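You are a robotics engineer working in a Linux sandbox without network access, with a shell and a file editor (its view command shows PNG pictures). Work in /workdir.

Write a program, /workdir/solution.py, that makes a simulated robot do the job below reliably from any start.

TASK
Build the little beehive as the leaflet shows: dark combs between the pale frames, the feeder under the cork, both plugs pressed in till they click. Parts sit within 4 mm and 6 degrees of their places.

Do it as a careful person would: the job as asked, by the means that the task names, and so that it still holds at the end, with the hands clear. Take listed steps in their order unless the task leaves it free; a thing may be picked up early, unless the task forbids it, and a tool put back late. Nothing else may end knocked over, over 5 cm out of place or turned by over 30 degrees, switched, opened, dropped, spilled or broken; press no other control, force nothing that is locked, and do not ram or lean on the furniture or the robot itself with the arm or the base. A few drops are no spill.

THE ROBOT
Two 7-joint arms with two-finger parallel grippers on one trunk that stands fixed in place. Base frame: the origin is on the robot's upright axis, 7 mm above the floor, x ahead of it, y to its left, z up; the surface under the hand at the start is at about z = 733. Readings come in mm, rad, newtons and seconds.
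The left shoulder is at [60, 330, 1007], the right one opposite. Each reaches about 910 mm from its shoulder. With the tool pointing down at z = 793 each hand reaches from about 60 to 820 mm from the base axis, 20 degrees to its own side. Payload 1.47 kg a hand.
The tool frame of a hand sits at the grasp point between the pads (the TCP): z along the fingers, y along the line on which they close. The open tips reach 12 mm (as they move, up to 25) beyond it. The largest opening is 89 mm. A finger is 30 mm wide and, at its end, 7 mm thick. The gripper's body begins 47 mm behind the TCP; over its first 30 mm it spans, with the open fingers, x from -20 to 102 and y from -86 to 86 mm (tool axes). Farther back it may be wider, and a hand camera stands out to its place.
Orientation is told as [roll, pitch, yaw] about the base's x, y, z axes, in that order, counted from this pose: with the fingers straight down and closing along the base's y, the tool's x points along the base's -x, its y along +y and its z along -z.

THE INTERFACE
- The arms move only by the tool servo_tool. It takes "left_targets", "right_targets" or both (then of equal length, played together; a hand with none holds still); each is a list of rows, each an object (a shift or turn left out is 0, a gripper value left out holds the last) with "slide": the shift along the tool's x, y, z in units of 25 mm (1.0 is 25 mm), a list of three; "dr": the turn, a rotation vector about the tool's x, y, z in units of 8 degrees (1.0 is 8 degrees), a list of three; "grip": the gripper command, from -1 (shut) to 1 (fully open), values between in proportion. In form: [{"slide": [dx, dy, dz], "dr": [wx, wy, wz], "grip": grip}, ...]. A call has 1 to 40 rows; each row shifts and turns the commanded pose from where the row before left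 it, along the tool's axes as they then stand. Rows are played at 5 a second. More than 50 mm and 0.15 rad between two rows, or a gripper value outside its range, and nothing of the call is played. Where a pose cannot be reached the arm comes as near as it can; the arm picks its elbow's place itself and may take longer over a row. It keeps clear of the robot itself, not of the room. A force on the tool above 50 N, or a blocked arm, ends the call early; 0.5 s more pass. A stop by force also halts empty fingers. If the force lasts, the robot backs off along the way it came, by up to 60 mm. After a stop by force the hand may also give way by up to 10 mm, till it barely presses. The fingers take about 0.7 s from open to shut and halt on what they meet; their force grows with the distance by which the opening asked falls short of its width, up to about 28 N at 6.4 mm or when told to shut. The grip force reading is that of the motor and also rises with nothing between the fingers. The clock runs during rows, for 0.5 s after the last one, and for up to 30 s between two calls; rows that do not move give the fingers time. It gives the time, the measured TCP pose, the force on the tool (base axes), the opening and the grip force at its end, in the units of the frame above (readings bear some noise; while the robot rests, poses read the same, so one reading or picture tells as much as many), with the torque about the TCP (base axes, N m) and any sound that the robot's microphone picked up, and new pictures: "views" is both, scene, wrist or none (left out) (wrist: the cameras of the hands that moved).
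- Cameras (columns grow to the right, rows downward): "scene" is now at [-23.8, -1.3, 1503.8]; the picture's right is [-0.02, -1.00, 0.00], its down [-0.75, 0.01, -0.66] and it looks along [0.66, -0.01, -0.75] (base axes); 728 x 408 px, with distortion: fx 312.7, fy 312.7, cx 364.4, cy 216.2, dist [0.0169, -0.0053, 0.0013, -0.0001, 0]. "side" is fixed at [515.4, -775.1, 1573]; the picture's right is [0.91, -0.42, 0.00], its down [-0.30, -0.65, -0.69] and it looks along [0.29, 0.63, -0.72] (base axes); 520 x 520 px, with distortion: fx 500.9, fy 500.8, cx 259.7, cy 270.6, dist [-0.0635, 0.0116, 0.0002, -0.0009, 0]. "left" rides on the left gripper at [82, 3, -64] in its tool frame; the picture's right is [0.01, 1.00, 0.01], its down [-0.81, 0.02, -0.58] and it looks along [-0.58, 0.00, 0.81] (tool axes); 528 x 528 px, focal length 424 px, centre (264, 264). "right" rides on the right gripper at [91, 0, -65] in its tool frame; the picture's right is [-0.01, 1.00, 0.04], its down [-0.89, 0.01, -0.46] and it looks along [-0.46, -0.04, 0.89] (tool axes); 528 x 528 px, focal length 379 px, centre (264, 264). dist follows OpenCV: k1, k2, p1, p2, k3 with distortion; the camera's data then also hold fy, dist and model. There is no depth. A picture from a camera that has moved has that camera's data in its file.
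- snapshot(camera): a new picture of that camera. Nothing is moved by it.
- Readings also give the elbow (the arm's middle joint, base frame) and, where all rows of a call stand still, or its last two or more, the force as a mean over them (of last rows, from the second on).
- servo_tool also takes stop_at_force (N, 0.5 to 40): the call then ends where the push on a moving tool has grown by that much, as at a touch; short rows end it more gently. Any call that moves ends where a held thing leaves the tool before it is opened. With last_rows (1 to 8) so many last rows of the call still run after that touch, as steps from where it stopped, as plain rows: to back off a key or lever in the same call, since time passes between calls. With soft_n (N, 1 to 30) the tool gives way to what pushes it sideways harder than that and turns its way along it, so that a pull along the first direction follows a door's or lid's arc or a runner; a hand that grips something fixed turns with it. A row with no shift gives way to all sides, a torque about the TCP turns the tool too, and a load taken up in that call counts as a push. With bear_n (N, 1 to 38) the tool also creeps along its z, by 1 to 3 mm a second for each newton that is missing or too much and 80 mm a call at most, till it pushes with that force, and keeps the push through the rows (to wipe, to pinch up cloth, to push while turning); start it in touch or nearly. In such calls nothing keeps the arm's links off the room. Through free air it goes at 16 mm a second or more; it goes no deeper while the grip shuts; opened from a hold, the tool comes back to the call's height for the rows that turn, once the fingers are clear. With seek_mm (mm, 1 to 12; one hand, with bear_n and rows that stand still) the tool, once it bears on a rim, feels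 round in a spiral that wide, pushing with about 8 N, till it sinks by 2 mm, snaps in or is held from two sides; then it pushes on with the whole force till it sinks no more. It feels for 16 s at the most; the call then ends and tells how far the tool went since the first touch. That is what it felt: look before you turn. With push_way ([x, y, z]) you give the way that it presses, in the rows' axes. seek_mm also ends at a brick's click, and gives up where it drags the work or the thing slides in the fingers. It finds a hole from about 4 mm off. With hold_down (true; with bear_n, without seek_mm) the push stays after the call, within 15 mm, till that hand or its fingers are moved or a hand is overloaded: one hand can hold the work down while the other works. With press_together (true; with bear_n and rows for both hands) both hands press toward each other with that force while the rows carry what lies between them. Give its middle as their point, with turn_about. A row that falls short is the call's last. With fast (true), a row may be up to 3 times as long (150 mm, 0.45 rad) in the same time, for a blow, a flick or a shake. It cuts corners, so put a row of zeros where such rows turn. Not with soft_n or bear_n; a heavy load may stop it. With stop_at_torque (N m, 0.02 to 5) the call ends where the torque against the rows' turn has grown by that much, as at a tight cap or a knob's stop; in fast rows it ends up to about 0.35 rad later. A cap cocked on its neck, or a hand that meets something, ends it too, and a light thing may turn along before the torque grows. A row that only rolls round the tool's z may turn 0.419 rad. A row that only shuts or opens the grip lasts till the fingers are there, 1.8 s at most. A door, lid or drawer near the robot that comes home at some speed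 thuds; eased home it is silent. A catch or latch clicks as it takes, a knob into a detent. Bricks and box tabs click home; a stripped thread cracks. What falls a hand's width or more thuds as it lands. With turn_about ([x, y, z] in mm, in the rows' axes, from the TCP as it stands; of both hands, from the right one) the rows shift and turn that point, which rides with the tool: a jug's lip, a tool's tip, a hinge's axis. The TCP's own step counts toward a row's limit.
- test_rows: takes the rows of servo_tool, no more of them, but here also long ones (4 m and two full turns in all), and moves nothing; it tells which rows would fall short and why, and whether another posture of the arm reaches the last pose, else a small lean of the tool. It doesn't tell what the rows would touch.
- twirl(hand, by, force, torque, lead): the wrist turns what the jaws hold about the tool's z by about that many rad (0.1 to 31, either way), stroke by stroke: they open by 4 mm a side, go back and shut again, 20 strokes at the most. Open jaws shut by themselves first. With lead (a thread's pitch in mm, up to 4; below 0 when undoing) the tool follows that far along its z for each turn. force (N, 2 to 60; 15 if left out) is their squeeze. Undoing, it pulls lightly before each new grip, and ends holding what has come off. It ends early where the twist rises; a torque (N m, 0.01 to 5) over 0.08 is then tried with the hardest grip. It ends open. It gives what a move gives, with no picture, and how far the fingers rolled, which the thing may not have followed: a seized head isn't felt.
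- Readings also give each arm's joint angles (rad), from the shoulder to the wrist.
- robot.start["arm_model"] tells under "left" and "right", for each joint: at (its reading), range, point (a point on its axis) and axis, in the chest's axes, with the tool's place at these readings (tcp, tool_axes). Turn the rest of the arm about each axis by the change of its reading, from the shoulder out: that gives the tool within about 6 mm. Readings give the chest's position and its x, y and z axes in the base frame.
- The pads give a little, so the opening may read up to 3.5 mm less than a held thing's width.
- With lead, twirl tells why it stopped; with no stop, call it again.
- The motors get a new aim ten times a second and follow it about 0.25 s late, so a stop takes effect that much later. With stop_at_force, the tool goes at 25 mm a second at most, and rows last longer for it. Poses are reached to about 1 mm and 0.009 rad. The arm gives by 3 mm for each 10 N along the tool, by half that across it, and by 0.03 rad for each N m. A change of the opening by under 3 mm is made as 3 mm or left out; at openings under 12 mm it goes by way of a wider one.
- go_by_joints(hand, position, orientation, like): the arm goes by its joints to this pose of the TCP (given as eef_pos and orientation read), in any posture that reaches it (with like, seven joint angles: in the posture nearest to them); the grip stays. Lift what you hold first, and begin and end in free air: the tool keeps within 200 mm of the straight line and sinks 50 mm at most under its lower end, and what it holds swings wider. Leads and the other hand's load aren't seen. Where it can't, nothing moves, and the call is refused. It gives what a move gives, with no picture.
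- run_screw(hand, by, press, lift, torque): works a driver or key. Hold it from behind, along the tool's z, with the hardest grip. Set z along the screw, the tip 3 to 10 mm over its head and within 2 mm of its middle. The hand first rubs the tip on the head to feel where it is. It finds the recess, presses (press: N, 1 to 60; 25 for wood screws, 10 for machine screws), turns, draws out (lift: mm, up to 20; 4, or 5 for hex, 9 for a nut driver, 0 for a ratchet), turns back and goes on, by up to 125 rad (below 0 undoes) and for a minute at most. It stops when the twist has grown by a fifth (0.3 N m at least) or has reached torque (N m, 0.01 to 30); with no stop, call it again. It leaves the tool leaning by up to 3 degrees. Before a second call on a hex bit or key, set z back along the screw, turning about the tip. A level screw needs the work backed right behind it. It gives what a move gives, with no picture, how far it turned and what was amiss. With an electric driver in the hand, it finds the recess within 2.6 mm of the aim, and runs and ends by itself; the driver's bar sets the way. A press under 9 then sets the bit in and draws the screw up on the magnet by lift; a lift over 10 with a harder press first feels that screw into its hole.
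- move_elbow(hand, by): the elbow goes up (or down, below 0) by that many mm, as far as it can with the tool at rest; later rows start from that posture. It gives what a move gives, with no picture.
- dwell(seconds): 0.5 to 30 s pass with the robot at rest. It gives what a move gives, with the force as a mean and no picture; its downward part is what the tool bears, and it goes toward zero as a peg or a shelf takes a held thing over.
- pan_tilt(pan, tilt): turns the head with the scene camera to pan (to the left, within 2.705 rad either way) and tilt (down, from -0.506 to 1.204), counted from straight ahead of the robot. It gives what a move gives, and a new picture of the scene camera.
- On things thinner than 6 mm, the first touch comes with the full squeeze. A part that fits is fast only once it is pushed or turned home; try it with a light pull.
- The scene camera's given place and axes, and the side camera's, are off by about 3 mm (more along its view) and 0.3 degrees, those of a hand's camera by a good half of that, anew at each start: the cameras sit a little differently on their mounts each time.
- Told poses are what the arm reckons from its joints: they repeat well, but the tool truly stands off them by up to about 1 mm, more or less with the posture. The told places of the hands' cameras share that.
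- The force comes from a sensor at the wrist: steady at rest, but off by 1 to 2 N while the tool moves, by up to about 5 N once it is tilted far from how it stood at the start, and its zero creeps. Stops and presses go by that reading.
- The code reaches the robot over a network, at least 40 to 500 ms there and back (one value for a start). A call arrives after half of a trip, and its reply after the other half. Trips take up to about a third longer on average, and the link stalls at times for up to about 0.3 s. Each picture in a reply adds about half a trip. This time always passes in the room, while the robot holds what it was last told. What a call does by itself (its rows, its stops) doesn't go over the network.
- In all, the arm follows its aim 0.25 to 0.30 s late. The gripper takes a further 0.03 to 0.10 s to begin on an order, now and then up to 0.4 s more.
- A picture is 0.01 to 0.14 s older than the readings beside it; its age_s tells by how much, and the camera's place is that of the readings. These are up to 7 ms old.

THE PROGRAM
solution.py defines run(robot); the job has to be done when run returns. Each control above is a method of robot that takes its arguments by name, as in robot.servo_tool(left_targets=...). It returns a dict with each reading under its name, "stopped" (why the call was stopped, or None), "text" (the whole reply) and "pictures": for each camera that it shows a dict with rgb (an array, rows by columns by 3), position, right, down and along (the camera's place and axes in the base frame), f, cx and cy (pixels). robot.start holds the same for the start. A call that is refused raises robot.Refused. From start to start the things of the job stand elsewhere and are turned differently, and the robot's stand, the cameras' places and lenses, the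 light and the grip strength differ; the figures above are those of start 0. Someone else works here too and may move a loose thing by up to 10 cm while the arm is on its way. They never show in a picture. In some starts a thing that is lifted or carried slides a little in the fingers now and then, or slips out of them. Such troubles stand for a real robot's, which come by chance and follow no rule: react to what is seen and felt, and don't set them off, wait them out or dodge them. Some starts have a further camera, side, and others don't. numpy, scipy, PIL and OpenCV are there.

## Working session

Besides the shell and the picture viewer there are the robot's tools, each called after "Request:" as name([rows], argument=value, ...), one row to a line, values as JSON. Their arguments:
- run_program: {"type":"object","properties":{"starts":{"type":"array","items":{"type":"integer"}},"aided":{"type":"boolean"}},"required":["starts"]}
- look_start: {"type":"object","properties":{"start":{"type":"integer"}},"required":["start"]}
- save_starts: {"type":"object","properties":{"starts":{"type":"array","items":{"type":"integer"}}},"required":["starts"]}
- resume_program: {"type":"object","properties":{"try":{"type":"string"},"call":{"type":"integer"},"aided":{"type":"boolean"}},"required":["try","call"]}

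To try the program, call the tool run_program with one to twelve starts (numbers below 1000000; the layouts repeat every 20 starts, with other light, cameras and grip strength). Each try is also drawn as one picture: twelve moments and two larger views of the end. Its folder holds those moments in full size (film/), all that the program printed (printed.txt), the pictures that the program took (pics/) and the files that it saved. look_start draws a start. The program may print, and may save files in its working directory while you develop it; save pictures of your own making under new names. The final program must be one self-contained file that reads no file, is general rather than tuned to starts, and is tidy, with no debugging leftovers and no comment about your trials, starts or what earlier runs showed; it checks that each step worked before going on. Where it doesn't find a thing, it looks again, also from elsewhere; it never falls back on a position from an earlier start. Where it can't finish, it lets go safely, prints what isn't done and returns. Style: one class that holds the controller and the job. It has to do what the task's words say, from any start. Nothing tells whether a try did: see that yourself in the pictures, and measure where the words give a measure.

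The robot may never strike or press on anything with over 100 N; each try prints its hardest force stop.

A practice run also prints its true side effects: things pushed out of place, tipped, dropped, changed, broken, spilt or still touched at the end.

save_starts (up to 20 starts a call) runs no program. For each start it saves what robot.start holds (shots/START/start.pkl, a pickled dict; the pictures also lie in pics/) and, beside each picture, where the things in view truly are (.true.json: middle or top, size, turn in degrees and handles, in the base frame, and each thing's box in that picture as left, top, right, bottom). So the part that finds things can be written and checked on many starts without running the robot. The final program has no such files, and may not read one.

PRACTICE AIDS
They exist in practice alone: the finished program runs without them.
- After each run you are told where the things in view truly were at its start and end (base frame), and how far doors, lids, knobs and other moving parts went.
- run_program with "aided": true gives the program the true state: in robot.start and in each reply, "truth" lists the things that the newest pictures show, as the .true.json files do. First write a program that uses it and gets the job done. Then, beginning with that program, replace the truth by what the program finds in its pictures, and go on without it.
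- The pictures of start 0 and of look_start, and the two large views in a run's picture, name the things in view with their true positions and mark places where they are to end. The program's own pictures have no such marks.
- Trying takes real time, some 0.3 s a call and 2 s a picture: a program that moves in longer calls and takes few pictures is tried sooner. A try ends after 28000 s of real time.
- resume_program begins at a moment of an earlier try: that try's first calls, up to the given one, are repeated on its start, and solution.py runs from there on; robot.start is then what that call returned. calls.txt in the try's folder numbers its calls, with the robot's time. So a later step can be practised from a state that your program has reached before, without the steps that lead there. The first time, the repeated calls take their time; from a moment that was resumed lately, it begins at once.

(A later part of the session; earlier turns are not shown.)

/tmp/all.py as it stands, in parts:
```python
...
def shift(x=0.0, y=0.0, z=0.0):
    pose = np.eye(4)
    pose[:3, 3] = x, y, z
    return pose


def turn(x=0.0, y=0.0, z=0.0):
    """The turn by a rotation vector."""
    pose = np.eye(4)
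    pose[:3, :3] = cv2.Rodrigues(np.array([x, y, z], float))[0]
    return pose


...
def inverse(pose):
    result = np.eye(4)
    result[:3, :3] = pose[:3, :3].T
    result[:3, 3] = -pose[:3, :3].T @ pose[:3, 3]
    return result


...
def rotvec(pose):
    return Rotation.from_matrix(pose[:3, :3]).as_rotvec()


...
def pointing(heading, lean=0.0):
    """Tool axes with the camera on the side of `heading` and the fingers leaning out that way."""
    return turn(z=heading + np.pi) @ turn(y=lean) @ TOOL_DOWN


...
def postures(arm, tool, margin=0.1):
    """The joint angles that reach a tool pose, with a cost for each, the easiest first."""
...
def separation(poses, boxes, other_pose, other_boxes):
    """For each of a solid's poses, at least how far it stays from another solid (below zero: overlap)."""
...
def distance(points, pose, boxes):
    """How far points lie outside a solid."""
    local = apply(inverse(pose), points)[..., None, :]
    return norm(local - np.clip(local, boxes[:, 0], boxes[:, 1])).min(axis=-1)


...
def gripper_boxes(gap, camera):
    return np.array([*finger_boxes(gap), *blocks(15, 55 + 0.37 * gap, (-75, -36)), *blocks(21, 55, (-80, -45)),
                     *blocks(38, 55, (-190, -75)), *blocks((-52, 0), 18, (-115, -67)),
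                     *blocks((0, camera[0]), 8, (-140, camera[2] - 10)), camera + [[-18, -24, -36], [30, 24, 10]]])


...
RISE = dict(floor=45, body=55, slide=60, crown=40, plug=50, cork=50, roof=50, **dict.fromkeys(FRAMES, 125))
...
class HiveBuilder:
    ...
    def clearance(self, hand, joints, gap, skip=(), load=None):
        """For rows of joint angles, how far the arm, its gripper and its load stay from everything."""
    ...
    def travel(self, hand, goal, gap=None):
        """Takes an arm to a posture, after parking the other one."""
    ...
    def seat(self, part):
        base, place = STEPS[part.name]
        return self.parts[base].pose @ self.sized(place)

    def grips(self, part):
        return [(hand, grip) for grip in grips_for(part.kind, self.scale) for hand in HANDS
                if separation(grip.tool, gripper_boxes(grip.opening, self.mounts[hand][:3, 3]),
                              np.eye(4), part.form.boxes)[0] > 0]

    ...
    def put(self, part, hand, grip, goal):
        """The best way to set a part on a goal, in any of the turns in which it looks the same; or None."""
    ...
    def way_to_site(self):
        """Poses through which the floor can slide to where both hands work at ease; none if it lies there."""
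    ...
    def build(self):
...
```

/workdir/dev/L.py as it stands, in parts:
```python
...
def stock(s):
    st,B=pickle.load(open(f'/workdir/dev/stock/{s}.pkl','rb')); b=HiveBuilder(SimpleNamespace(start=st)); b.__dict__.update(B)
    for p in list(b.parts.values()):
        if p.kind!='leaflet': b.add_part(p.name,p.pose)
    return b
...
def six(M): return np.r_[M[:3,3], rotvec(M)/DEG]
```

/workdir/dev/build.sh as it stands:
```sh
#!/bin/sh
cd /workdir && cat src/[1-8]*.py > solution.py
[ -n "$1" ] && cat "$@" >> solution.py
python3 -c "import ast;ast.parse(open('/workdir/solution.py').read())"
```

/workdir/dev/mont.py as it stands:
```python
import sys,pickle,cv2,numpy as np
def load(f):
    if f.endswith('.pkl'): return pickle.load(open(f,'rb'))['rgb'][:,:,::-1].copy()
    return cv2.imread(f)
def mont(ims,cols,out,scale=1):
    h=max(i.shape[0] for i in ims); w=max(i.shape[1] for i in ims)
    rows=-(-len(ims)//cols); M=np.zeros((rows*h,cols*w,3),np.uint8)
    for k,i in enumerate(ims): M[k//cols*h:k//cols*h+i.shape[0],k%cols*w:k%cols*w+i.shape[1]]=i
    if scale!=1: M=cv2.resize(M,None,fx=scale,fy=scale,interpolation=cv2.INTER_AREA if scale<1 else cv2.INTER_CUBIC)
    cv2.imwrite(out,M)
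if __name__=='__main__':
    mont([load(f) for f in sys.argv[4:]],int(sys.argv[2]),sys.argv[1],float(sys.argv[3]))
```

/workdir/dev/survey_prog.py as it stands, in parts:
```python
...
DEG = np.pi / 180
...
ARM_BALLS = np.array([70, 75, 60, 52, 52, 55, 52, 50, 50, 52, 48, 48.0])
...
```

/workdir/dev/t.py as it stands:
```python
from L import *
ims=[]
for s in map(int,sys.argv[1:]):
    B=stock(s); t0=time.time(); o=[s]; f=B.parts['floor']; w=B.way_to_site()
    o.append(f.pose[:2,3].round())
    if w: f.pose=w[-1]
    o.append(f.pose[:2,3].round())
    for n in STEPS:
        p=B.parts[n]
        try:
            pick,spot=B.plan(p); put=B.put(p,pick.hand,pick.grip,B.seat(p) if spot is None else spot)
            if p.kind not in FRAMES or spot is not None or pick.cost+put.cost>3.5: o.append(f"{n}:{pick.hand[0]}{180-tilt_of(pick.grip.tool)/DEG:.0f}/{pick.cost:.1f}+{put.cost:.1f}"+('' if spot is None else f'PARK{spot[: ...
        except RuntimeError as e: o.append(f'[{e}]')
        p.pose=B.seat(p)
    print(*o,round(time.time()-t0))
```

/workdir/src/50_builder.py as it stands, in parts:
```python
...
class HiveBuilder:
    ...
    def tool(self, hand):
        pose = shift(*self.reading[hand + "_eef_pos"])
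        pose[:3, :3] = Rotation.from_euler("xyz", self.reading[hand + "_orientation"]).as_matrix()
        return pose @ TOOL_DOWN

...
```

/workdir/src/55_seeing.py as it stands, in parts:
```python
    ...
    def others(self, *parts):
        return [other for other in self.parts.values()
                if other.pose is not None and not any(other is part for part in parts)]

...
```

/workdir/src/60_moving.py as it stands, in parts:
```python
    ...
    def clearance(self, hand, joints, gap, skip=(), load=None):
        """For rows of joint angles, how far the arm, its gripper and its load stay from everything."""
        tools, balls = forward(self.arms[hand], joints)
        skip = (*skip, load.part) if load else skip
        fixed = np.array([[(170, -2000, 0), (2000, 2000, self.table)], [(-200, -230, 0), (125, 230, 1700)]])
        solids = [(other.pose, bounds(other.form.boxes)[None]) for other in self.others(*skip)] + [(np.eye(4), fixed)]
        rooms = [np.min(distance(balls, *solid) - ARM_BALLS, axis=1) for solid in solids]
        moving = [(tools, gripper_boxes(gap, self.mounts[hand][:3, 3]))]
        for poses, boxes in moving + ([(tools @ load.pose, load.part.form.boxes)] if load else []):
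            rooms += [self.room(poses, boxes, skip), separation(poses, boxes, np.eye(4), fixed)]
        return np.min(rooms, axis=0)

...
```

View /workdir/start0/pics/000_side.png

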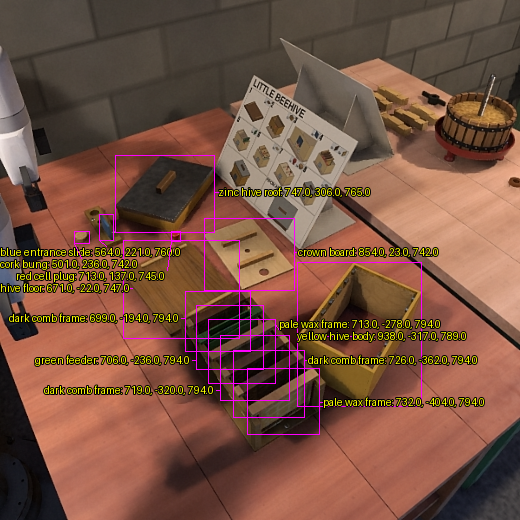

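```bash
cd /workdir/dev && cat > t2.py <<'E'
from L import *
B=stock(12); f=B.parts['floor']; w=B.way_to_site()
if w: f.pose=w[-1]
B.parts['body'].pose=B.seat(B.parts['body'])
for n in ('slide','pale 1','dark 2'):
    p=B.parts[n]; seat=B.seat(p); print(n,six(seat))
    for hand,g in B.grips(p)[:4]:
        for yaw in (0,np.pi):
            T=seat@turn(z=yaw)@g.tool
            q,c=postures(B.arms[hand],T)
            gb=gripper_boxes(g.width,B.mounts[hand][:3,3])
            print(hand,round(yaw),len(q),len(postures(B.arms[hand],shift(z=RISE[p.kind])@T)[0]),B.clearance(hand,q[:1],g.width,[p]) if len(q) else '',{o.name:separation(T,gb,o.pose,o.form.boxes)[0].round(1) for o in B.others(p) if separation(T,gb,o.pose,o.form.boxes)[0]<3})
    print(B.put(p,hand,g,seat))
E
python3 t2.py
```

```text
slide [503.07  18.41 751.71   0.     0.    92.87]
left 0 52 51 [-18.95] {'body': np.float64(0.6)}
left 3 112 106 [-31.28] {'body': np.float64(-19.0)}
right 0 49 48 [-24.79] {'body': np.float64(0.6)}
right 3 104 99 [-24.34] {'body': np.float64(-19.0)}
left 0 112 106 [-31.28] {'body': np.float64(-19.0)}
left 3 52 51 [-18.95] {'body': np.float64(0.6)}
right 0 104 99 [-24.34] {'body': np.float64(-19.0)}
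right 3 49 48 [-24.79] {'body': np.float64(0.6)}
None
pale 1 [424.3  -71.53 763.73   0.     0.    92.87]
left 0 91 52 [-44.92] {'body': np.float64(0.5)}
left 3 89 52 [-41.42] {'body': np.float64(0.5)}
right 0 112 91 [-10.2] {'body': np.float64(0.5)}
right 3 113 85 [-12.12] {'body': np.float64(0.5)}
left 0 101 54 [-55.68] {'body': np.float64(0.8)}
left 3 68 46 [-28.39] {'body': np.float64(0.8)}
right 0 120 97 [-3.94] {'body': np.float64(0.8)}
right 3 104 68 [-16.69] {'body': np.float64(0.8)}
None
dark 2 [420.85  -2.91 763.73   0.     0.    92.87]
left 0 107 79 [-41.51] {}
left 3 106 75 [-43.67] {}
right 0 103 81 [-43.23] {}
right 3 104 72 [-39.13] {}
left 0 113 94 [-37.21] {}
left 3 97 52 [-41.24] {}
right 0 109 93 [-34.34] {}
right 3 92 48 [-40.76] {}
None
```

```bash
cd /workdir && python3 - <<'E'
s=open('src/60_moving.py').read()
s=s.replace("""for other in self.others(*skip)] + [(np.eye(4), fixed)]
        rooms = [np.min(distance(balls, *solid) - ARM_BALLS, axis=1) for solid in solids]
""","""for other in self.others(*skip)]
        rooms = [np.min(distance(balls, *solid) - ARM_BALLS, axis=1) for solid in solids + [(np.eye(4), fixed[:1])]]
""")
open('src/60_moving.py','w').write(s)
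E
cd dev; (python3 t.py 0 1 2 3 4 12 > /tmp/a.txt &  python3 t.py 5 6 7 16 19 8 > /tmp/b.txt; wait); cat /tmp/a.txt /tmp/b.txt
```

```text
0 [671. -22.] [450. -15.] body:r45/1.5+0.5 slide:l12/0.7+0.8 crown:l35/1.8+0.6 plug:l0/0.2+0.6 cork:l0/0.3+0.6 roof:l0/0.1+0.1 7
1 [523. -25.] [450.   0.] body:r15/0.5+0.1 slide:l12/0.8+0.8 crown:r25/1.1+0.3 plug:l0/2.4+0.6 cork:r0/0.3+0.6 roof:l0/0.1+0.1 7
2 [552.  77.] [450.   0.] body:r25/0.5+0.1 slide:l12/0.7+0.8 crown:l15/0.8+0.3 plug:l0/0.2+0.6 cork:l35/7.1+0.3PARK[550. 135.] roof:l0/0.1+0.1 32
3 [547. -37.] [465. -30.] body:r25/0.4+0.2 slide:l12/0.8+0.8 crown:r25/0.8+0.3 plug:l0/1.2+0.6 cork:l0/0.3+0.6 roof:l15/0.6+0.1 7
4 [548.  87.] [420.  45.] body:r35/1.0+0.3 slide:l12/0.7+0.8 crown:l15/0.6+0.3 plug:l0/0.2+0.6 cork:l0/0.3+0.6 roof:l15/0.2+0.1 7
12 [562.  52.] [435.  15.] body:r25/0.6+0.2 slide:l12/0.8+0.7 crown:l25/1.1+0.4 plug:l0/0.7+0.6 cork:r0/0.3+0.6 roof:l15/0.2+0.1 7
5 [593. -29.] [465.  15.] body:r35/1.8+0.6 slide:l12/0.7+1.6 crown:r35/2.0+0.3 plug:r0/0.2+0.6 cork:l0/0.3+0.6 roof:l0/0.1+0.1 7
6 [493. 142.] [420.  60.] body:r45/3.9+0.1 slide:l12/0.8+0.7 crown:l0/0.5+0.5 plug:l0/1.1+0.6 cork:l0/0.3+0.6 roof:l0/0.1+0.1 7
7 [474.  62.] [450.  15.] body:r35/3.3+0.7 slide:l12/0.8+0.8 crown:l15/0.6+0.3 plug:l0/0.2+0.6 cork:r0/0.3+0.6 roof:l0/0.1+0.1 7
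16 [ 634. -108.] [480. -60.] body:r35/0.7+0.5 slide:l12/2.6+0.8 crown:r35/1.6+0.3 plug:l0/0.2+0.6 cork:l0/0.3+0.6 roof:l45/4.3+0.4 7
19 [419.  25.] [419.  25.] body:r25/0.5+0.1 slide:l12/0.7+0.7 crown:r15/0.5+0.3 plug:l0/0.2+0.6 cork:l0/0.3+0.6 roof:l0/0.2+0.1 7
8 [629. -81.] [510. -15.] body:r35/3.9+0.7 slide:l12/0.7+0.8 crown:r35/3.1+0.8 plug:l0/0.2+0.6 cork:l0/0.3+0.6 roof:l15/3.5+0.1 6
```

```bash
cd /workdir && sh dev/build.sh dev/trace.py && wc solution.py
```

```text
 1359  8352 71726 solution.py
```

Request:
run_program(starts=[3,19], aided=true)

```text
start 3: the program ran to its end; ended at 319 s after 243 calls; force stops 0; side effects: none; picture: runs/010_start3/film.png
truly, at the start (base frame, mm): hive floor middle [546.0, -38.0, 756.0], turned 15.0 degrees; yellow hive body middle [863.0, -317.0, 798.0], turned 141.0 degrees; pale wax frame middle [589.0, -409.0, 804.0], turned -96.0 degrees; dark comb frame middle [612.0, -197.0, 804.0], turned -96.0 degrees; dark comb frame middle [593.0, -367.0, 804.0], turned -96.0 degrees; dark comb frame middle [598.0, -324.0, 804.0], turned -96.0 degrees; pale wax frame middle [603.0, -282.0, 804.0], turned -96.0 degrees; green feeder middle [607.0, -239.0, 804.0], turned -96.0 degrees; crown board middle [806.0, -31.0, 751.0], turned -97.0 degrees; blue entrance slide middle [588.0, 238.0, 769.0], turned -96.0 degrees; zinc hive roof middle [779.0, 280.0, 774.0], turned -77.0 degrees; cork bung middle [591.0, 166.0, 751.0], turned 7.0 degrees; red cell plug middle [594.0, 291.0, 756.0], turned -101.0 degrees
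truly, at the end (base frame, mm): hive floor middle [463.0, -29.0, 756.0], turned 15.0 degrees; yellow hive body middle [461.0, -19.0, 818.0], turned 15.0 degrees; pale wax frame middle [589.0, -409.0, 804.0], turned -96.0 degrees; dark comb frame middle [612.0, -197.0, 804.0], turned -96.0 degrees; dark comb frame middle [593.0, -367.0, 804.0], turned -96.0 degrees; dark comb frame middle [598.0, -324.0, 804.0], turned -96.0 degrees; pale wax frame middle [603.0, -282.0, 804.0], turned -96.0 degrees; green feeder middle [607.0, -239.0, 804.0], turned -96.0 degrees; crown board middle [806.0, -31.0, 751.0], turned -97.0 degrees; blue entrance slide middle [588.0, 238.0, 769.0], turned -96.0 degrees; zinc hive roof middle [779.0, 280.0, 774.0], turned -77.0 degrees; cork bung middle [591.0, 166.0, 751.0], turned 7.0 degrees; red cell plug middle [594.0, 291.0, 756.0], turned -101.0 degrees
Not in place: body, slide, pale 1, dark 1, dark 2, dark 3, pale 2, feeder, crown, plug, cork, roof
t 319 real 333 calls 243 pics 58

start 19: the program ran to its end; ended at 228 s after 134 calls; force stops 0; side effects: none; picture: runs/010_start19/film.png
truly, at the start (base frame, mm): hive floor middle [419.0, 25.0, 765.0], turned 5.0 degrees; yellow hive body middle [875.0, -361.0, 809.0], turned -159.0 degrees; pale wax frame middle [599.0, -416.0, 815.0], turned -93.0 degrees; dark comb frame middle [610.0, -188.0, 815.0], turned -93.0 degrees; dark comb frame middle [601.0, -371.0, 815.0], turned -93.0 degrees; dark comb frame middle [603.0, -325.0, 815.0], turned -93.0 degrees; pale wax frame middle [606.0, -279.0, 815.0], turned -93.0 degrees; green feeder middle [608.0, -234.0, 815.0], turned -93.0 degrees; crown board middle [713.0, -29.0, 760.0], turned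 117.0 degrees; blue entrance slide middle [536.0, 233.0, 779.0], turned -93.0 degrees; zinc hive roof middle [751.0, 303.0, 783.0], turned 13.0 degrees; cork bung middle [454.0, 303.0, 759.0], turned 166.0 degrees; red cell plug middle [612.0, 175.0, 762.0], turned 91.0 degrees
truly, at the end (base frame, mm): hive floor middle [419.0, 25.0, 765.0], turned 5.0 degrees; yellow hive body middle [418.0, 36.0, 831.0], turned 5.0 degrees; pale wax frame middle [599.0, -416.0, 815.0], turned -93.0 degrees; dark comb frame middle [610.0, -188.0, 815.0], turned -93.0 degrees; dark comb frame middle [601.0, -371.0, 815.0], turned -93.0 degrees; dark comb frame middle [603.0, -325.0, 815.0], turned -93.0 degrees; pale wax frame middle [606.0, -279.0, 815.0], turned -93.0 degrees; green feeder middle [608.0, -234.0, 815.0], turned -93.0 degrees; crown board middle [713.0, -29.0, 760.0], turned 117.0 degrees; blue entrance slide middle [425.0, -43.0, 800.0], turned -175.0 degrees; zinc hive roof middle [751.0, 303.0, 783.0], turned 13.0 degrees; cork bung middle [454.0, 303.0, 759.0], turned 166.0 degrees; red cell plug middle [612.0, 175.0, 762.0], turned 91.0 degrees
Setback: the hand met something on its way
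Setback: no hand can take the slide
Setback: no hand can take the slide
Setback: no hand can take the slide
Not in place: slide, pale 1, dark 1, dark 2, dark 3, pale 2, feeder, crown, plug, cork, roof
t 228 real 234 calls 134 pics 39
```

```bash
cd /workdir && sed -n '/TAKE/,$p' runs/010_start19/log.txt | cut -c1-230 | head -130
```

```text
42 TAKE body right cost 0.5 lean 25 width 12.2 t 88.3
43    . servo r [0 0 0]  at [ 687.8 -348.9 1019.1] F [-0.3  0.8 -1.7] T [-0.05, -0.21, -0.12] gap 34.3   {'left_mean force': [-0.15, 0.05, 0.02], 'right_mean force': [-0.17, 0.79, -1.66], "right joints allow a turn about the tool'
44    . go_by r   at [ 845.9 -298.   914. ] F [ 0.2  0.4 -0.4] T [-0.03, 0.0, -0.01] gap 34.3   
45    . servo r [-6.7  0.1 13.9]  at [ 845.2 -298.1  898.9] F [ 0.2  0.3 -0.1] T [-0.03, 0.01, -0.01] gap 34.3   {"right joints allow a turn about the tool's z of": [3.665, -2.793]}
46    . servo r [0.3 0.3 0.5]  at [ 846.  -298.3  898. ] F [ 0.   0.3 -0.7] T [-0.03, -0.02, -0.02] gap 34.3   {"right joints allow a turn about the tool's z of": [3.665, -2.793]}
47    . servo r [ 0.1 -0.2 -0.6]  at [ 845.8 -298.2  897.9] F [-0.1  0.1 -0.4] T [-0.01, -0.02, -0.01] gap 34.3   {"right joints allow a turn about the tool's z of": [3.665, -2.793]}
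48   m39 body  v20+0 q 0.61 w 0.40 n 217 d [-0.1  0.1  0.2  0.   0.   0.1] err [-0.1  0.9  0.9] tilt 0.0/0 
49    . servo r [-16.7  -0.1  35.4] {'stop_at_force': 6} at [ 845.4 -298.4  859.4] F [ 0.2  0.3 -0.4] T [-0.03, 0.03, -0.01] gap 34.3   {"right joints allow a turn about the tool's z of": [3.84, -2.967]}
50    . servo r [-0.  -0.2  0.7] {'stop_at_force': 6} at [ 845.4 -298.4  858.5] F [ 0.5  0.3 -0.5] T [-0.03, 0.05, 0.0] gap 34.3   {"right joints allow a turn about the tool's z of": [3.84, -2.967]}
51    . servo r [ 0.4 -0.2 -0.1] {'stop_at_force': 6} at [ 845.4 -298.4  858.6] F [ 0.4  0.3 -0.4] T [-0.03, 0.04, -0.01] gap 34.3   {"right joints allow a turn about the tool's z of": [3.84, -2.967]}
52   m40 body  v21+0 q 0.56 w 0.37 n 151 d [ 0.1  0.  -0.1  0.   0.  -0. ] err [0.  0.9 0.8] tilt 0.0/0 
53    . servo r [ 0.4 -0.1  0.1] {'stop_at_force': 6} at [ 846.4 -297.3  858.9] F [-0.1  0.1 -0.9] T [0.0, -0.06, 0.0] gap 34.3   {"right joints allow a turn about the tool's z of": [3.84, -2.967]}
54    . servo r [-1.   0.5 -0.2] {'stop_at_force': 6} at [ 845.4 -298.5  858.7] F [-0.1  0.4 -0.9] T [-0.04, -0.05, -0.02] gap 34.3   {"right joints allow a turn about the tool's z of": [3.84, -2.967]}
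55    . servo r [ 0.4 -0.2  0.2] {'stop_at_force': 6} at [ 845.2 -298.5  859. ] F [-0.1  0.3 -0.4] T [-0.03, -0.03, -0.02] gap 34.3   {"right joints allow a turn about the tool's z of": [3.84, -2.967]}
56    . servo r [0 0 0]  at [ 845.2 -298.5  859. ] F [ 0.  -0.3 -0.5] T [0.06, -0.05, -0.11] gap 11.9   {'left_mean force': [0.02, 0.08, 0.21], 'right_mean force': [-0.03, -0.17, -0.47], "right joints allow a turn about the tool's
57    . servo r [  5.1  -0.  -10.9]  at [ 845.9 -298.9  870.8] F [ 0.   0.3 -5.6] T [0.29, 0.14, -0.02] gap 11.9   {"right joints allow a turn about the tool's z of": [3.84, -2.793]}
58    . servo r [-0.4 -0.6 -0.4]  at [ 844.6 -297.8  871.2] F [ 0.   0.3 -5.3] T [0.29, 0.13, -0.01] gap 11.9   {"right joints allow a turn about the tool's z of": [3.84, -2.967]}
59    . servo r [0.2 0.9 0.3]  at [ 846.2 -299.2  871.1] F [ 0.   0.5 -5.6] T [0.28, 0.14, -0.02] gap 11.9   {"right joints allow a turn about the tool's z of": [3.84, -2.793]}
60    . servo r [ 18.2  -0.3 -39. ]  at [ 845.4 -299.3  913.5] F [ 0.1  0.3 -5.2] T [0.29, 0.15, -0.01] gap 11.9   {"right joints allow a turn about the tool's z of": [3.665, -2.793]}
61   m41 body held v22+0 q 0.62 w 0.30 n 119 d [-0.3 -0.8 -1.2  1.   0.5 -0.2] err [-1.   1.6  2. ] tilt 1.1/1 
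62    . go_by r   at [ 878.  -308.1 1101.3] F [  1.8   0.4 -11.5] T [0.48, 0.06, 0.03] gap 11.9   
63    . go_by r   at [ 643.3 -185.4 1049.5] F [ 0.5  0.1 -4.4] T [-0.01, 0.36, 0.0] gap 11.9   
64    . go_by r   at [428.2 -32.3 934.3] F [-1.3 -0.3 -4. ] T [-0.31, -0.3, -0.02] gap 11.9   
65   m42 body held v23+0 q 0.57 w 0.25 n 153 d [-2.  -0.4  7.5  0.5  1.6  0.1] err [ 0.5 -0.9  4.5] tilt 1.8/2 
65   m43 floor  v23+0 q 0.52 w 0.50 n 115 d [ 0.1 -0.2  0.1  0.   0.  -0.1] err [-0.  -0.   0.3] tilt 0.0/0 
66    . servo r [ 2.4  0.2 -7. ]  at [428.8 -32.  940.5] F [-1.4 -0.4 -4. ] T [-0.33, -0.31, -0.02] gap 11.9   {"right joints allow a turn about the tool's z of": [5.76, -0.524]}
67    . servo r [ 0.4 -0.  -1.1]  at [429.1 -31.9 941.9] F [-1.1  0.  -4.1] T [-0.36, -0.25, 0.01] gap 11.9   {"right joints allow a turn about the tool's z of": [5.76, -0.524]}
68    . servo r [ 0.1 -0.1  0.3]  at [428.8 -32.1 942.3] F [-1.1 -0.3 -4.2] T [-0.31, -0.25, -0.01] gap 11.9   {"right joints allow a turn about the tool's z of": [5.76, -0.524]}
69    . servo r [-14.7  -0.7  34.5] {'stop_at_force': 6} at [428.  -32.4 903.8] F [-1.1 -0.3 -3.8] T [-0.32, -0.27, -0.01] gap 11.9   {"right joints allow a turn about the tool's z of": [5.934, -0.524]}
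70    . servo r [-0.5  0.3 -1.3] {'stop_at_force': 6} at [429.8 -31.3 905.6] F [-1.4 -0.3 -4.2] T [-0.32, -0.28, 0.0] gap 11.9   {"right joints allow a turn about the tool's z of": [5.934, -0.524]}
71    . servo r [ 0.6 -0.7  1.1] {'stop_at_force': 6} at [428.5 -32.1 905.3] F [-1.1 -0.4 -4. ] T [-0.3, -0.26, -0.01] gap 11.9   {"right joints allow a turn about the tool's z of": [5.934, -0.524]}
72   m44 body held v24+0 q 0.62 w 0.20 n 126 d [-1.   0.5  3.8  0.4 -0.1  0.2] err [ 0.3 -0.   1.6] tilt 0.6/1 
72   m45 floor  v24+0 q 0.51 w 0.50 n 67 d [-0.   0.  -0.1  0.   0.   0.1] err [-0.   0.   0.2] tilt 0.0/0 
73    . servo r [-1.7 -0.7  1.2]  at [430.  -33.6 902.7] F [-1.1 -0.3 -4.2] T [-0.33, -0.26, -0.02] gap 11.9   {"right joints allow a turn about the tool's z of": [5.934, -1.222]}
74    . servo r [ 0.6  1.  -0.6]  at [429.1 -32.1 903.8] F [-1.2 -0.1 -4.4] T [-0.34, -0.25, 0.0] gap 11.9   {"right joints allow a turn about the tool's z of": [5.934, -0.524]}
75    . servo r [-0.6 -0.6  0. ]  at [430.2 -32.3 903.4] F [-0.8 -0.1 -4.1] T [-0.34, -0.23, -0.01] gap 11.9   {"right joints allow a turn about the tool's z of": [5.934, -0.524]}
76    . servo r [-5.5 -0.7 14.5] {'stop_at_force': 5.0} at [429.5 -33.6 892.4] F [-1.   0.3 -2.1] T [-0.32, -0.32, 0.01] gap 11.9  stopped in row 11 (right hand): the force on the tool changed by as much as was asked; the commande
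76  DOWN body left 2.0
77    . servo r [0 0 0]  at [429.6 -32.7 892.3] F [-1.1 -0.1  0.7] T [0.0, -0.19, 0.0] gap 33.5   {'left_mean force': [-0.44, 0.25, -0.06], 'right_mean force': [-0.97, -0.05, 0.14], "right joints allow a turn about the tool's z of
78    . servo r [  6.1  -0.5 -13.8]  at [429.6 -34.1 907. ] F [-1.3 -0.4  0.6] T [0.05, -0.23, -0.02] gap 33.5   {"right joints allow a turn about the tool's z of": [5.934, -1.222]}
79    . servo r [ 15.8   1.6 -37.1]  at [429.9 -33.6 948.1] F [-1.3 -0.2  0.6] T [0.02, -0.23, -0.01] gap 33.5   {"right joints allow a turn about the tool's z of": [5.76, -0.524]}
80    . servo r [0 0 0]  at [429.9 -33.5 947.8] F [-1.4 -0.2  0.7] T [0.02, -0.25, -0.02] gap 88.8   {'left_mean force': [-0.44, 0.28, -0.06], 'right_mean force': [-1.24, -0.28, 0.74], "right joints allow a turn about the tool's z
81    . go_by r   at [ 443.     7.6 1101.5] F [-0.7 -0.2  0.3] T [0.01, -0.12, -0.02] gap 88.8   
83    . go_by r   at [ 489.4 -115.9 1021.1] F [-0.5  1.8  2.3] T [-0.38, -0.19, 0.07] gap 88.8   
84   m46 floor  v25+1 q 0.46 w 0.39 n 196 d [-0.6  0.3  0.1  0.   0.   0.3] err [-0.6  0.3  0.2] tilt 0.0/0 
84   m47 body  v25+1 q 0.59 w 0.52 n 935 d [-0.2 -0.6  1.4  0.1 -0.  -0.4] err [-0.6  0.6  0.8] tilt 0.1/0 
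84 SEAT body True [-0.1 -0.5  1.4  0.1 -0.1 -0.4]
85    . go_by r   at [ 249.5 -599.9 1100.4] F [-0.5 -0.3  0. ] T [0.04, -0.08, 0.0] gap 88.8   
86    . go_by l   at [533.9 239.  898.4] F [0.1 0.6 0.3] T [-0.11, 0.02, 0.01] gap 88.8   
88    . go_by l   at [533.1 229.4 898.5] F [0.2 0.3 0.1] T [-0.05, 0.05, 0.0] gap 88.8   
89   m48 slide  v27+1 q 0.61 w 0.44 n 136 d [-0.3 -1.  -0.7  0.   0.   0.6] err [0.4 0.1 0.1] tilt 0.0/0 
89 TAKE slide left cost 0.7 lean 12 width 59.7 t 158.9
90    . servo l [0 0 0]  at [533.1 229.5 898.5] F [0.2 0.3 0.1] T [-0.05, 0.03, 0.0] gap 72.1   {'left_mean force': [0.15, 0.29, 0.03], 'right_mean force': [-0.34, 0.03, 0.21], "left joints allow a turn about the tool's z of": [3.
91    . go_by l   at [553.1 232.2 870.2] F [-0.2  0.5 -0.3] T [-0.08, -0.01, 0.01] gap 72.1   
92    . servo l [ 3.5 -0.2 20.6]  at [550.8 232.8 848.5] F [ 0.3 -0.1  0.1] T [0.01, 0.05, -0.01] gap 72.1   {"left joints allow a turn about the tool's z of": [3.84, -3.491]}
93    . servo l [ 1.3  0.4 -1.1]  at [552.9 232.2 849.2] F [0.1 0.3 0.1] T [-0.04, 0.02, 0.01] gap 72.1   {"left joints allow a turn about the tool's z of": [3.84, -3.491]}
94    . servo l [-0.7 -0.2  0. ]  at [552.8 232.5 849.6] F [-0.1  0.2 -0.2] T [-0.02, 0.0, 0.01] gap 72.1   {"left joints allow a turn about the tool's z of": [3.84, -3.491]}
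95   m49 slide  v29+0 q 0.61 w 0.43 n 56 d [-1.3  0.4 -0.7  0.   0.   0. ] err [-0.9  0.6 -0.6] tilt 0.0/0 
96    . servo l [ 6.6 -0.2 40.5] {'stop_at_force': 6} at [550.4 232.5 808.4] F [-0.1  0.4  0.1] T [-0.06, -0.02, 0.02] gap 72.1   {"left joints allow a turn about the tool's z of": [3.84, -3.491]}
97    . servo l [ 0.5 -0.4 -0.3] {'stop_at_force': 6} at [550.7 233.3 808.8] F [0.  0.1 0.2] T [-0.03, -0.01, 0.0] gap 72.1   {"left joints allow a turn about the tool's z of": [3.84, -3.491]}
98    . servo l [0.3 0.5 0.1] {'stop_at_force': 6} at [551.7 232.2 808.9] F [ 0.2 -0.3  0. ] T [0.03, 0.03, -0.01] gap 72.1   {"left joints allow a turn about the tool's z of": [3.84, -3.491]}
99   m50 slide  v30+0 q 0.59 w 0.55 n 56 d [-0.9 -0.  -0.4  0.   0.  -0. ] err [-1.8  0.5 -0.9] tilt 0.0/0 
100    . servo l [-1.4 -0.5  1. ] {'stop_at_force': 6} at [549.4 233.4 808. ] F [0.1 0.4 0.4] T [-0.06, 0.0, 0.01] gap 72.1   {"left joints allow a turn about the tool's z of": [3.84, -3.491]}
101    . servo l [ 0.7  0.6 -0.4] {'stop_at_force': 6} at [550.3 232.3 807.8] F [0.3 0.4 0. ] T [-0.06, 0.05, 0.01] gap 72.1   {"left joints allow a turn about the tool's z of": [3.84, -3.491]}
102    . servo l [-0.3 -0.5 -0.4] {'stop_at_force': 6} at [550.5 232.7 809.1] F [-0.3  0.5  0. ] T [-0.06, -0.03, 0.01] gap 72.1   {"left joints allow a turn about the tool's z of": [3.84, -3.491]}
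103    . servo l [0 0 0]  at [550.6 233.2 809.1] F [-0.1  0.2  0. ] T [-0.03, 0.0, 0.0] gap 59.7   {'left_mean force': [-0.07, 0.25, 0.1], 'right_mean force': [-0.41, -0.01, 0.15], "left joints allow a turn about the tool's z of":
104    . servo l [ -2.5   0.  -11.7]  at [550.1 233.2 820.6] F [ 0.   0.3 -0.2] T [-0.05, 0.0, 0.01] gap 59.7   {"left joints allow a turn about the tool's z of": [3.84, -3.491]}
105    . servo l [ 0.4 -0.  -0.6]  at [551.  233.4 821.4] F [ 0.   0.1 -0.4] T [-0.03, 0.0, -0.01] gap 59.7   {"left joints allow a turn about the tool's z of": [3.84, -3.491]}
106    . servo l [-0.3  0.2  0.4]  at [549.9 232.2 821.3] F [-0.4  0.5 -0.3] T [-0.08, -0.05, 0.02] gap 59.7   {"left joints allow a turn about the tool's z of": [3.84, -3.491]}
107    . servo l [ -9.9   0.1 -47. ]  at [549.9 232.3 868.8] F [ 0.   0.2 -0.1] T [-0.04, 0.0, 0.01] gap 59.7   {"left joints allow a turn about the tool's z of": [3.316, -3.491]}
108   m51 slide held v31+0 q 0.58 w 0.48 n 64 d [ 0.2 -0.4  0.1  0.5  0.5  0.3] err [-1.1  0.3 -0.5] tilt 0.7/0 
109    . go_by l   at [613.7 221.8 988.9] F [-0.5  0.3  0.2] T [-0.05, -0.05, -0.01] gap 59.7   
110    . go_by l   at [ 460.2 -108.1 1019.9] F [-0.2  0.2 -0.1] T [-0.04, -0.02, 0.0] gap 59.7   
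111    . go_by l   at [424.7 -59.6 891.2] F [-0.1 -0.9 -0.4] T [-0.25, -0.03, -0.05] gap 59.7   
112   m52 slide held v32+0 q 0.53 w 0.41 n 64 d [ 1.5  0.2  1.  -0.6 -2.5 -0.2] err [-0.1  0.1  0.2] tilt 2.5/3 
112   m53 body  v32+0 q 0.52 w 0.55 n 111 d [ 0.3  0.5  0.   0.  -0.   0.1] err [0.6 0.1 0.9] tilt 0.1/0 
113    . servo l [-2.8 -0.9 -1.7]  at [425.3 -57.2 893.7] F [ 0.  -2.1 -1.6] T [-0.2, -0.02, -0.09] gap 59.7   {"left joints allow a turn about the tool's z of": [2.618, -3.84]}
114    . servo l [ 0.1 -0.1  0.2]  at [425.3 -57.2 893.8] F [-0.3 -2.  -1.6] T [-0.18, -0.01, -0.08] gap 59.7   {"left joints allow a turn about the tool's z of": [2.618, -3.84]}
115    . servo l [ 0.1 -0.1  0.3]  at [425.4 -57.2 893.9] F [-0.2 -2.  -1.5] T [-0.17, 0.02, -0.08] gap 59.7   {"left joints allow a turn about the tool's z of": [2.618, -3.84]}
116    . servo l [ 4.  -0.  22.5] {'stop_at_force': 6} at [426.4 -57.  879. ] F [ 0.1 -0.8 -0.8] T [-0.14, 0.03, -0.04] gap 59.7  stopped in row 5 (left hand): the force on the tool changed by as much as was asked; the commanded p
116 SETBACK RuntimeError: the hand met something on its way
117    . servo l [ 27.   -0.3 156.4] {'stop_at_force': 4} at [426.1 -56.9 833.7] F [-0.3  0.4  0.6] T [-0.1, -0.07, -0.01] gap 59.7  stopped in row 14 (left hand): the force on the tool changed by as much as was asked; the command
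118    . servo l [0 0 0]  at [426.1 -56.9 833.7] F [-0.3  0.6  0.1] T [-0.12, -0.05, 0.0] gap 69.7   {'left_mean force': [-0.27, 0.45, 0.25], 'right_mean force': [-0.46, -0.26, 0.08], "left joints allow a turn about the tool's z o
119    . servo l [ -2.6   0.  -14.8]  at [425.8 -57.  848.8] F [-0.4  0.5 -0.2] T [-0.09, -0.05, -0.02] gap 69.7   {"left joints allow a turn about the tool's z of": [2.618, -4.363]}
120    . servo l [ -7.7  -0.3 -44.2]  at [426.5 -57.  894. ] F [ 0.3  0.1 -0.3] T [-0.03, 0.05, 0.01] gap 69.7   {"left joints allow a turn about the tool's z of": [2.618, -3.84]}
121    . servo l [0 0 0]  at [426.4 -57.  893.6] F [-0.3  0.4  0.2] T [-0.09, -0.04, 0.0] gap 88.3   {'left_mean force': [-0.14, 0.33, 0.16], 'right_mean force': [-0.62, -0.21, 0.02], "left joints allow a turn about the tool's z o
122    . go_by l   at [428.8 -59.3 959.9] F [-0.2  0.4 -0.1] T [-0.07, -0.03, 0.0] gap 88.3   
124    . go_by l   at [407.9 -46.8 959.2] F [0.  0.3 0.3] T [-0.05, -0.01, 0.0] gap 88.3   
125   m54 slide  v33+1 q 0.65 w 0.61 n 143 d [ 0.6 -0.   0.7  0.   0.   0.3] err [0.3 0.4 1.8] tilt 0.1/0 
125 SETBACK RuntimeError: no hand can take the slide
126    . go_by l   at [409.  -46.8 960.4] F [0.  0.2 0.1] T [-0.03, 0.0, 0.0] gap 88.3   
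128    . go_by l   at [437.2 -54.9 960.3] F [ 0.1  0.3 -0.5] T [-0.05, 0.02, 0.0] gap 88.3   
129   m55 slide  v35+1 q 0.69 w 0.66 n 143 d [-0.3  0.1 -0.1 -0.   0.  -0. ] err [-0.   0.5  1.7] tilt 0.1/0 
129 SETBACK RuntimeError: no hand can take the slide
130    . go_by l   at [436.3 -55.  959.6] F [0.1 0.6 0. ] T [-0.08, 0.02, 0.0] gap 88.3   
132    . go_by l   at [409.2 -46.6 960.4] F [0.  0.4 0. ] T [-0.07, 0.02, 0.0] gap 88.3   
133   m56 slide  v37+1 q 0.66 w 0.63 n 143 d [ 0.1 -0.1  0.1 -0.  -0.  -0.1] err [0.1 0.4 1.8] tilt 0.1/0 
133 SETBACK RuntimeError: no hand can take the slide
134    . go_by l   at [ 249.1  599.4 1099.8] F [-0.1  0.2  0.1] T [-0.04, 0.0, 0.0] gap 88.3   
```

View /workdir/runs/010_start19/film.png

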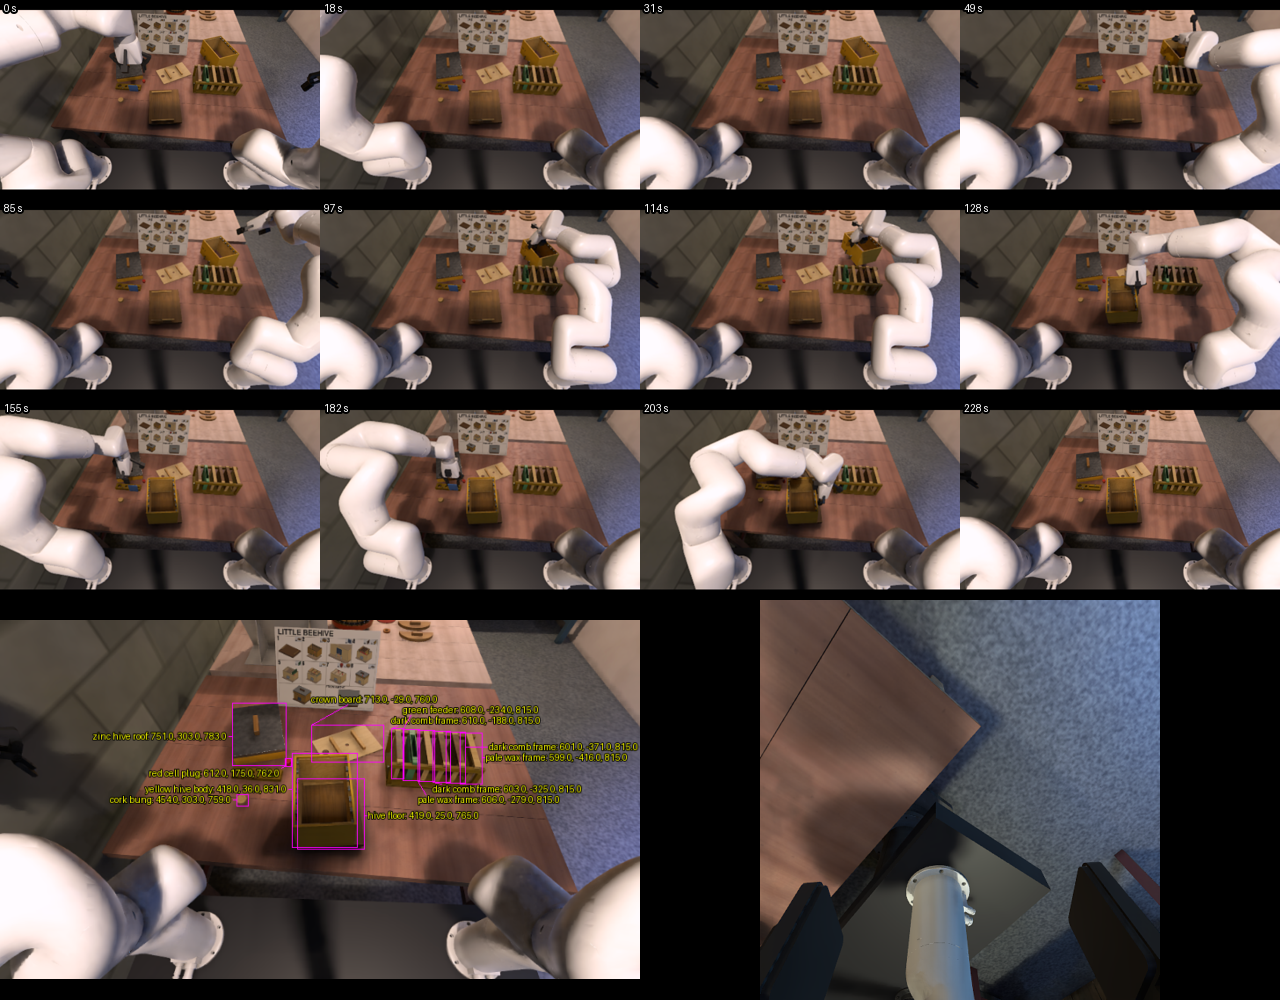

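```bash
cd /workdir && grep -h "stopped in" runs/010_start19/log.txt | head -1 | cut -c100-600; cat > solution.py <<'E'
E
sh dev/build.sh; cat >> solution.py <<'E'
def run(robot):
    np.set_printoptions(precision=2, suppress=True, linewidth=200)
    b=HiveBuilder(robot); h='left'; f=open('log.txt','w')
    T=shift(450,0,950)@pointing(-40*DEG)
    b.travel(h,postures(b.arms[h],T)[0][0])
    T0=b.tool(h); C=[np.eye(4)]
    def go(tag,s=(0,0,0),r=(0,0,0),n=1,pad=0,**kw):
        rows=[dict(slide=list(np.array(s)/25/n),dr=list(np.array(r)/8/n))]*n+[{}]*pad
        b.reading=robot.servo_tool(left_targets=rows,**kw); C[0]=C[0]@shift(*s)@turn(*np.array(r)*DEG)
        D=inverse(T0)@b.tool(h); E=inverse(C[0])@D
        print(tag,'at',D[:3,3],rotvec(D)/DEG,'minus cmd',E[:3,3],rotvec(E)/DEG,file=f,flush=True)
    for k in range(3): go('zero')
    for k in range(10): go('x+.2',(.2,0,0))
    for k in range(10): go('x-.2',(-.2,0,0))
    for k in range(8): go('z+-5',(0,0,5*(-1)**k),n=2)
    for k in range(8): go('z+-5 pad',(0,0,5*(-1)**k),n=2,pad=5)
    for k in range(8): go('z+2',(0,0,2),n=2)
    for k in range(6): go('rot',r=(.1*(-1)**k,0,0))
    for k in range(6): go('z-2 sf',(0,0,-2),n=2,stop_at_force=5)
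    print(b.reading['text'],file=f)
E
```

```text
 [-0.32, -0.32, 0.01] gap 11.9  stopped in row 11 (right hand): the force on the tool changed by as much as was asked; the commanded pose now lies on the row's line, as far along as the tool got {"right joints allow a turn about the tool's z of": [5.934, -1.222], 'stopped in row 11 (right hand)': "the force on the tool changed by as much as was asked; the commanded pose now lies on the row's line, as far along as the tool got"}
```

Request:
run_program(starts=[19], aided=true)

```text
start 19: the program ran to its end; ended at 84 s after 61 calls; force stops 0; side effects: none; picture: runs/011_start19/film.png
truly, at the start (base frame, mm): hive floor middle [419.0, 25.0, 765.0], turned 5.0 degrees; yellow hive body middle [875.0, -361.0, 809.0], turned -159.0 degrees; pale wax frame middle [599.0, -416.0, 815.0], turned -93.0 degrees; dark comb frame middle [610.0, -188.0, 815.0], turned -93.0 degrees; dark comb frame middle [601.0, -371.0, 815.0], turned -93.0 degrees; dark comb frame middle [603.0, -325.0, 815.0], turned -93.0 degrees; pale wax frame middle [606.0, -279.0, 815.0], turned -93.0 degrees; green feeder middle [608.0, -234.0, 815.0], turned -93.0 degrees; crown board middle [713.0, -29.0, 760.0], turned 117.0 degrees; blue entrance slide middle [536.0, 233.0, 779.0], turned -93.0 degrees; zinc hive roof middle [751.0, 303.0, 783.0], turned 13.0 degrees; cork bung middle [454.0, 303.0, 759.0], turned 166.0 degrees; red cell plug middle [612.0, 175.0, 762.0], turned 91.0 degrees
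truly, at the end (base frame, mm): hive floor middle [419.0, 25.0, 765.0], turned 5.0 degrees; yellow hive body middle [875.0, -361.0, 809.0], turned -159.0 degrees; pale wax frame middle [599.0, -416.0, 815.0], turned -93.0 degrees; dark comb frame middle [610.0, -188.0, 815.0], turned -93.0 degrees; dark comb frame middle [601.0, -371.0, 815.0], turned -93.0 degrees; dark comb frame middle [603.0, -325.0, 815.0], turned -93.0 degrees; pale wax frame middle [606.0, -279.0, 815.0], turned -93.0 degrees; green feeder middle [608.0, -234.0, 815.0], turned -93.0 degrees; crown board middle [713.0, -29.0, 760.0], turned 117.0 degrees; blue entrance slide middle [536.0, 233.0, 779.0], turned -93.0 degrees; zinc hive roof middle [751.0, 303.0, 783.0], turned 13.0 degrees; cork bung middle [454.0, 303.0, 759.0], turned 166.0 degrees; red cell plug middle [612.0, 175.0, 762.0], turned 91.0 degrees
```

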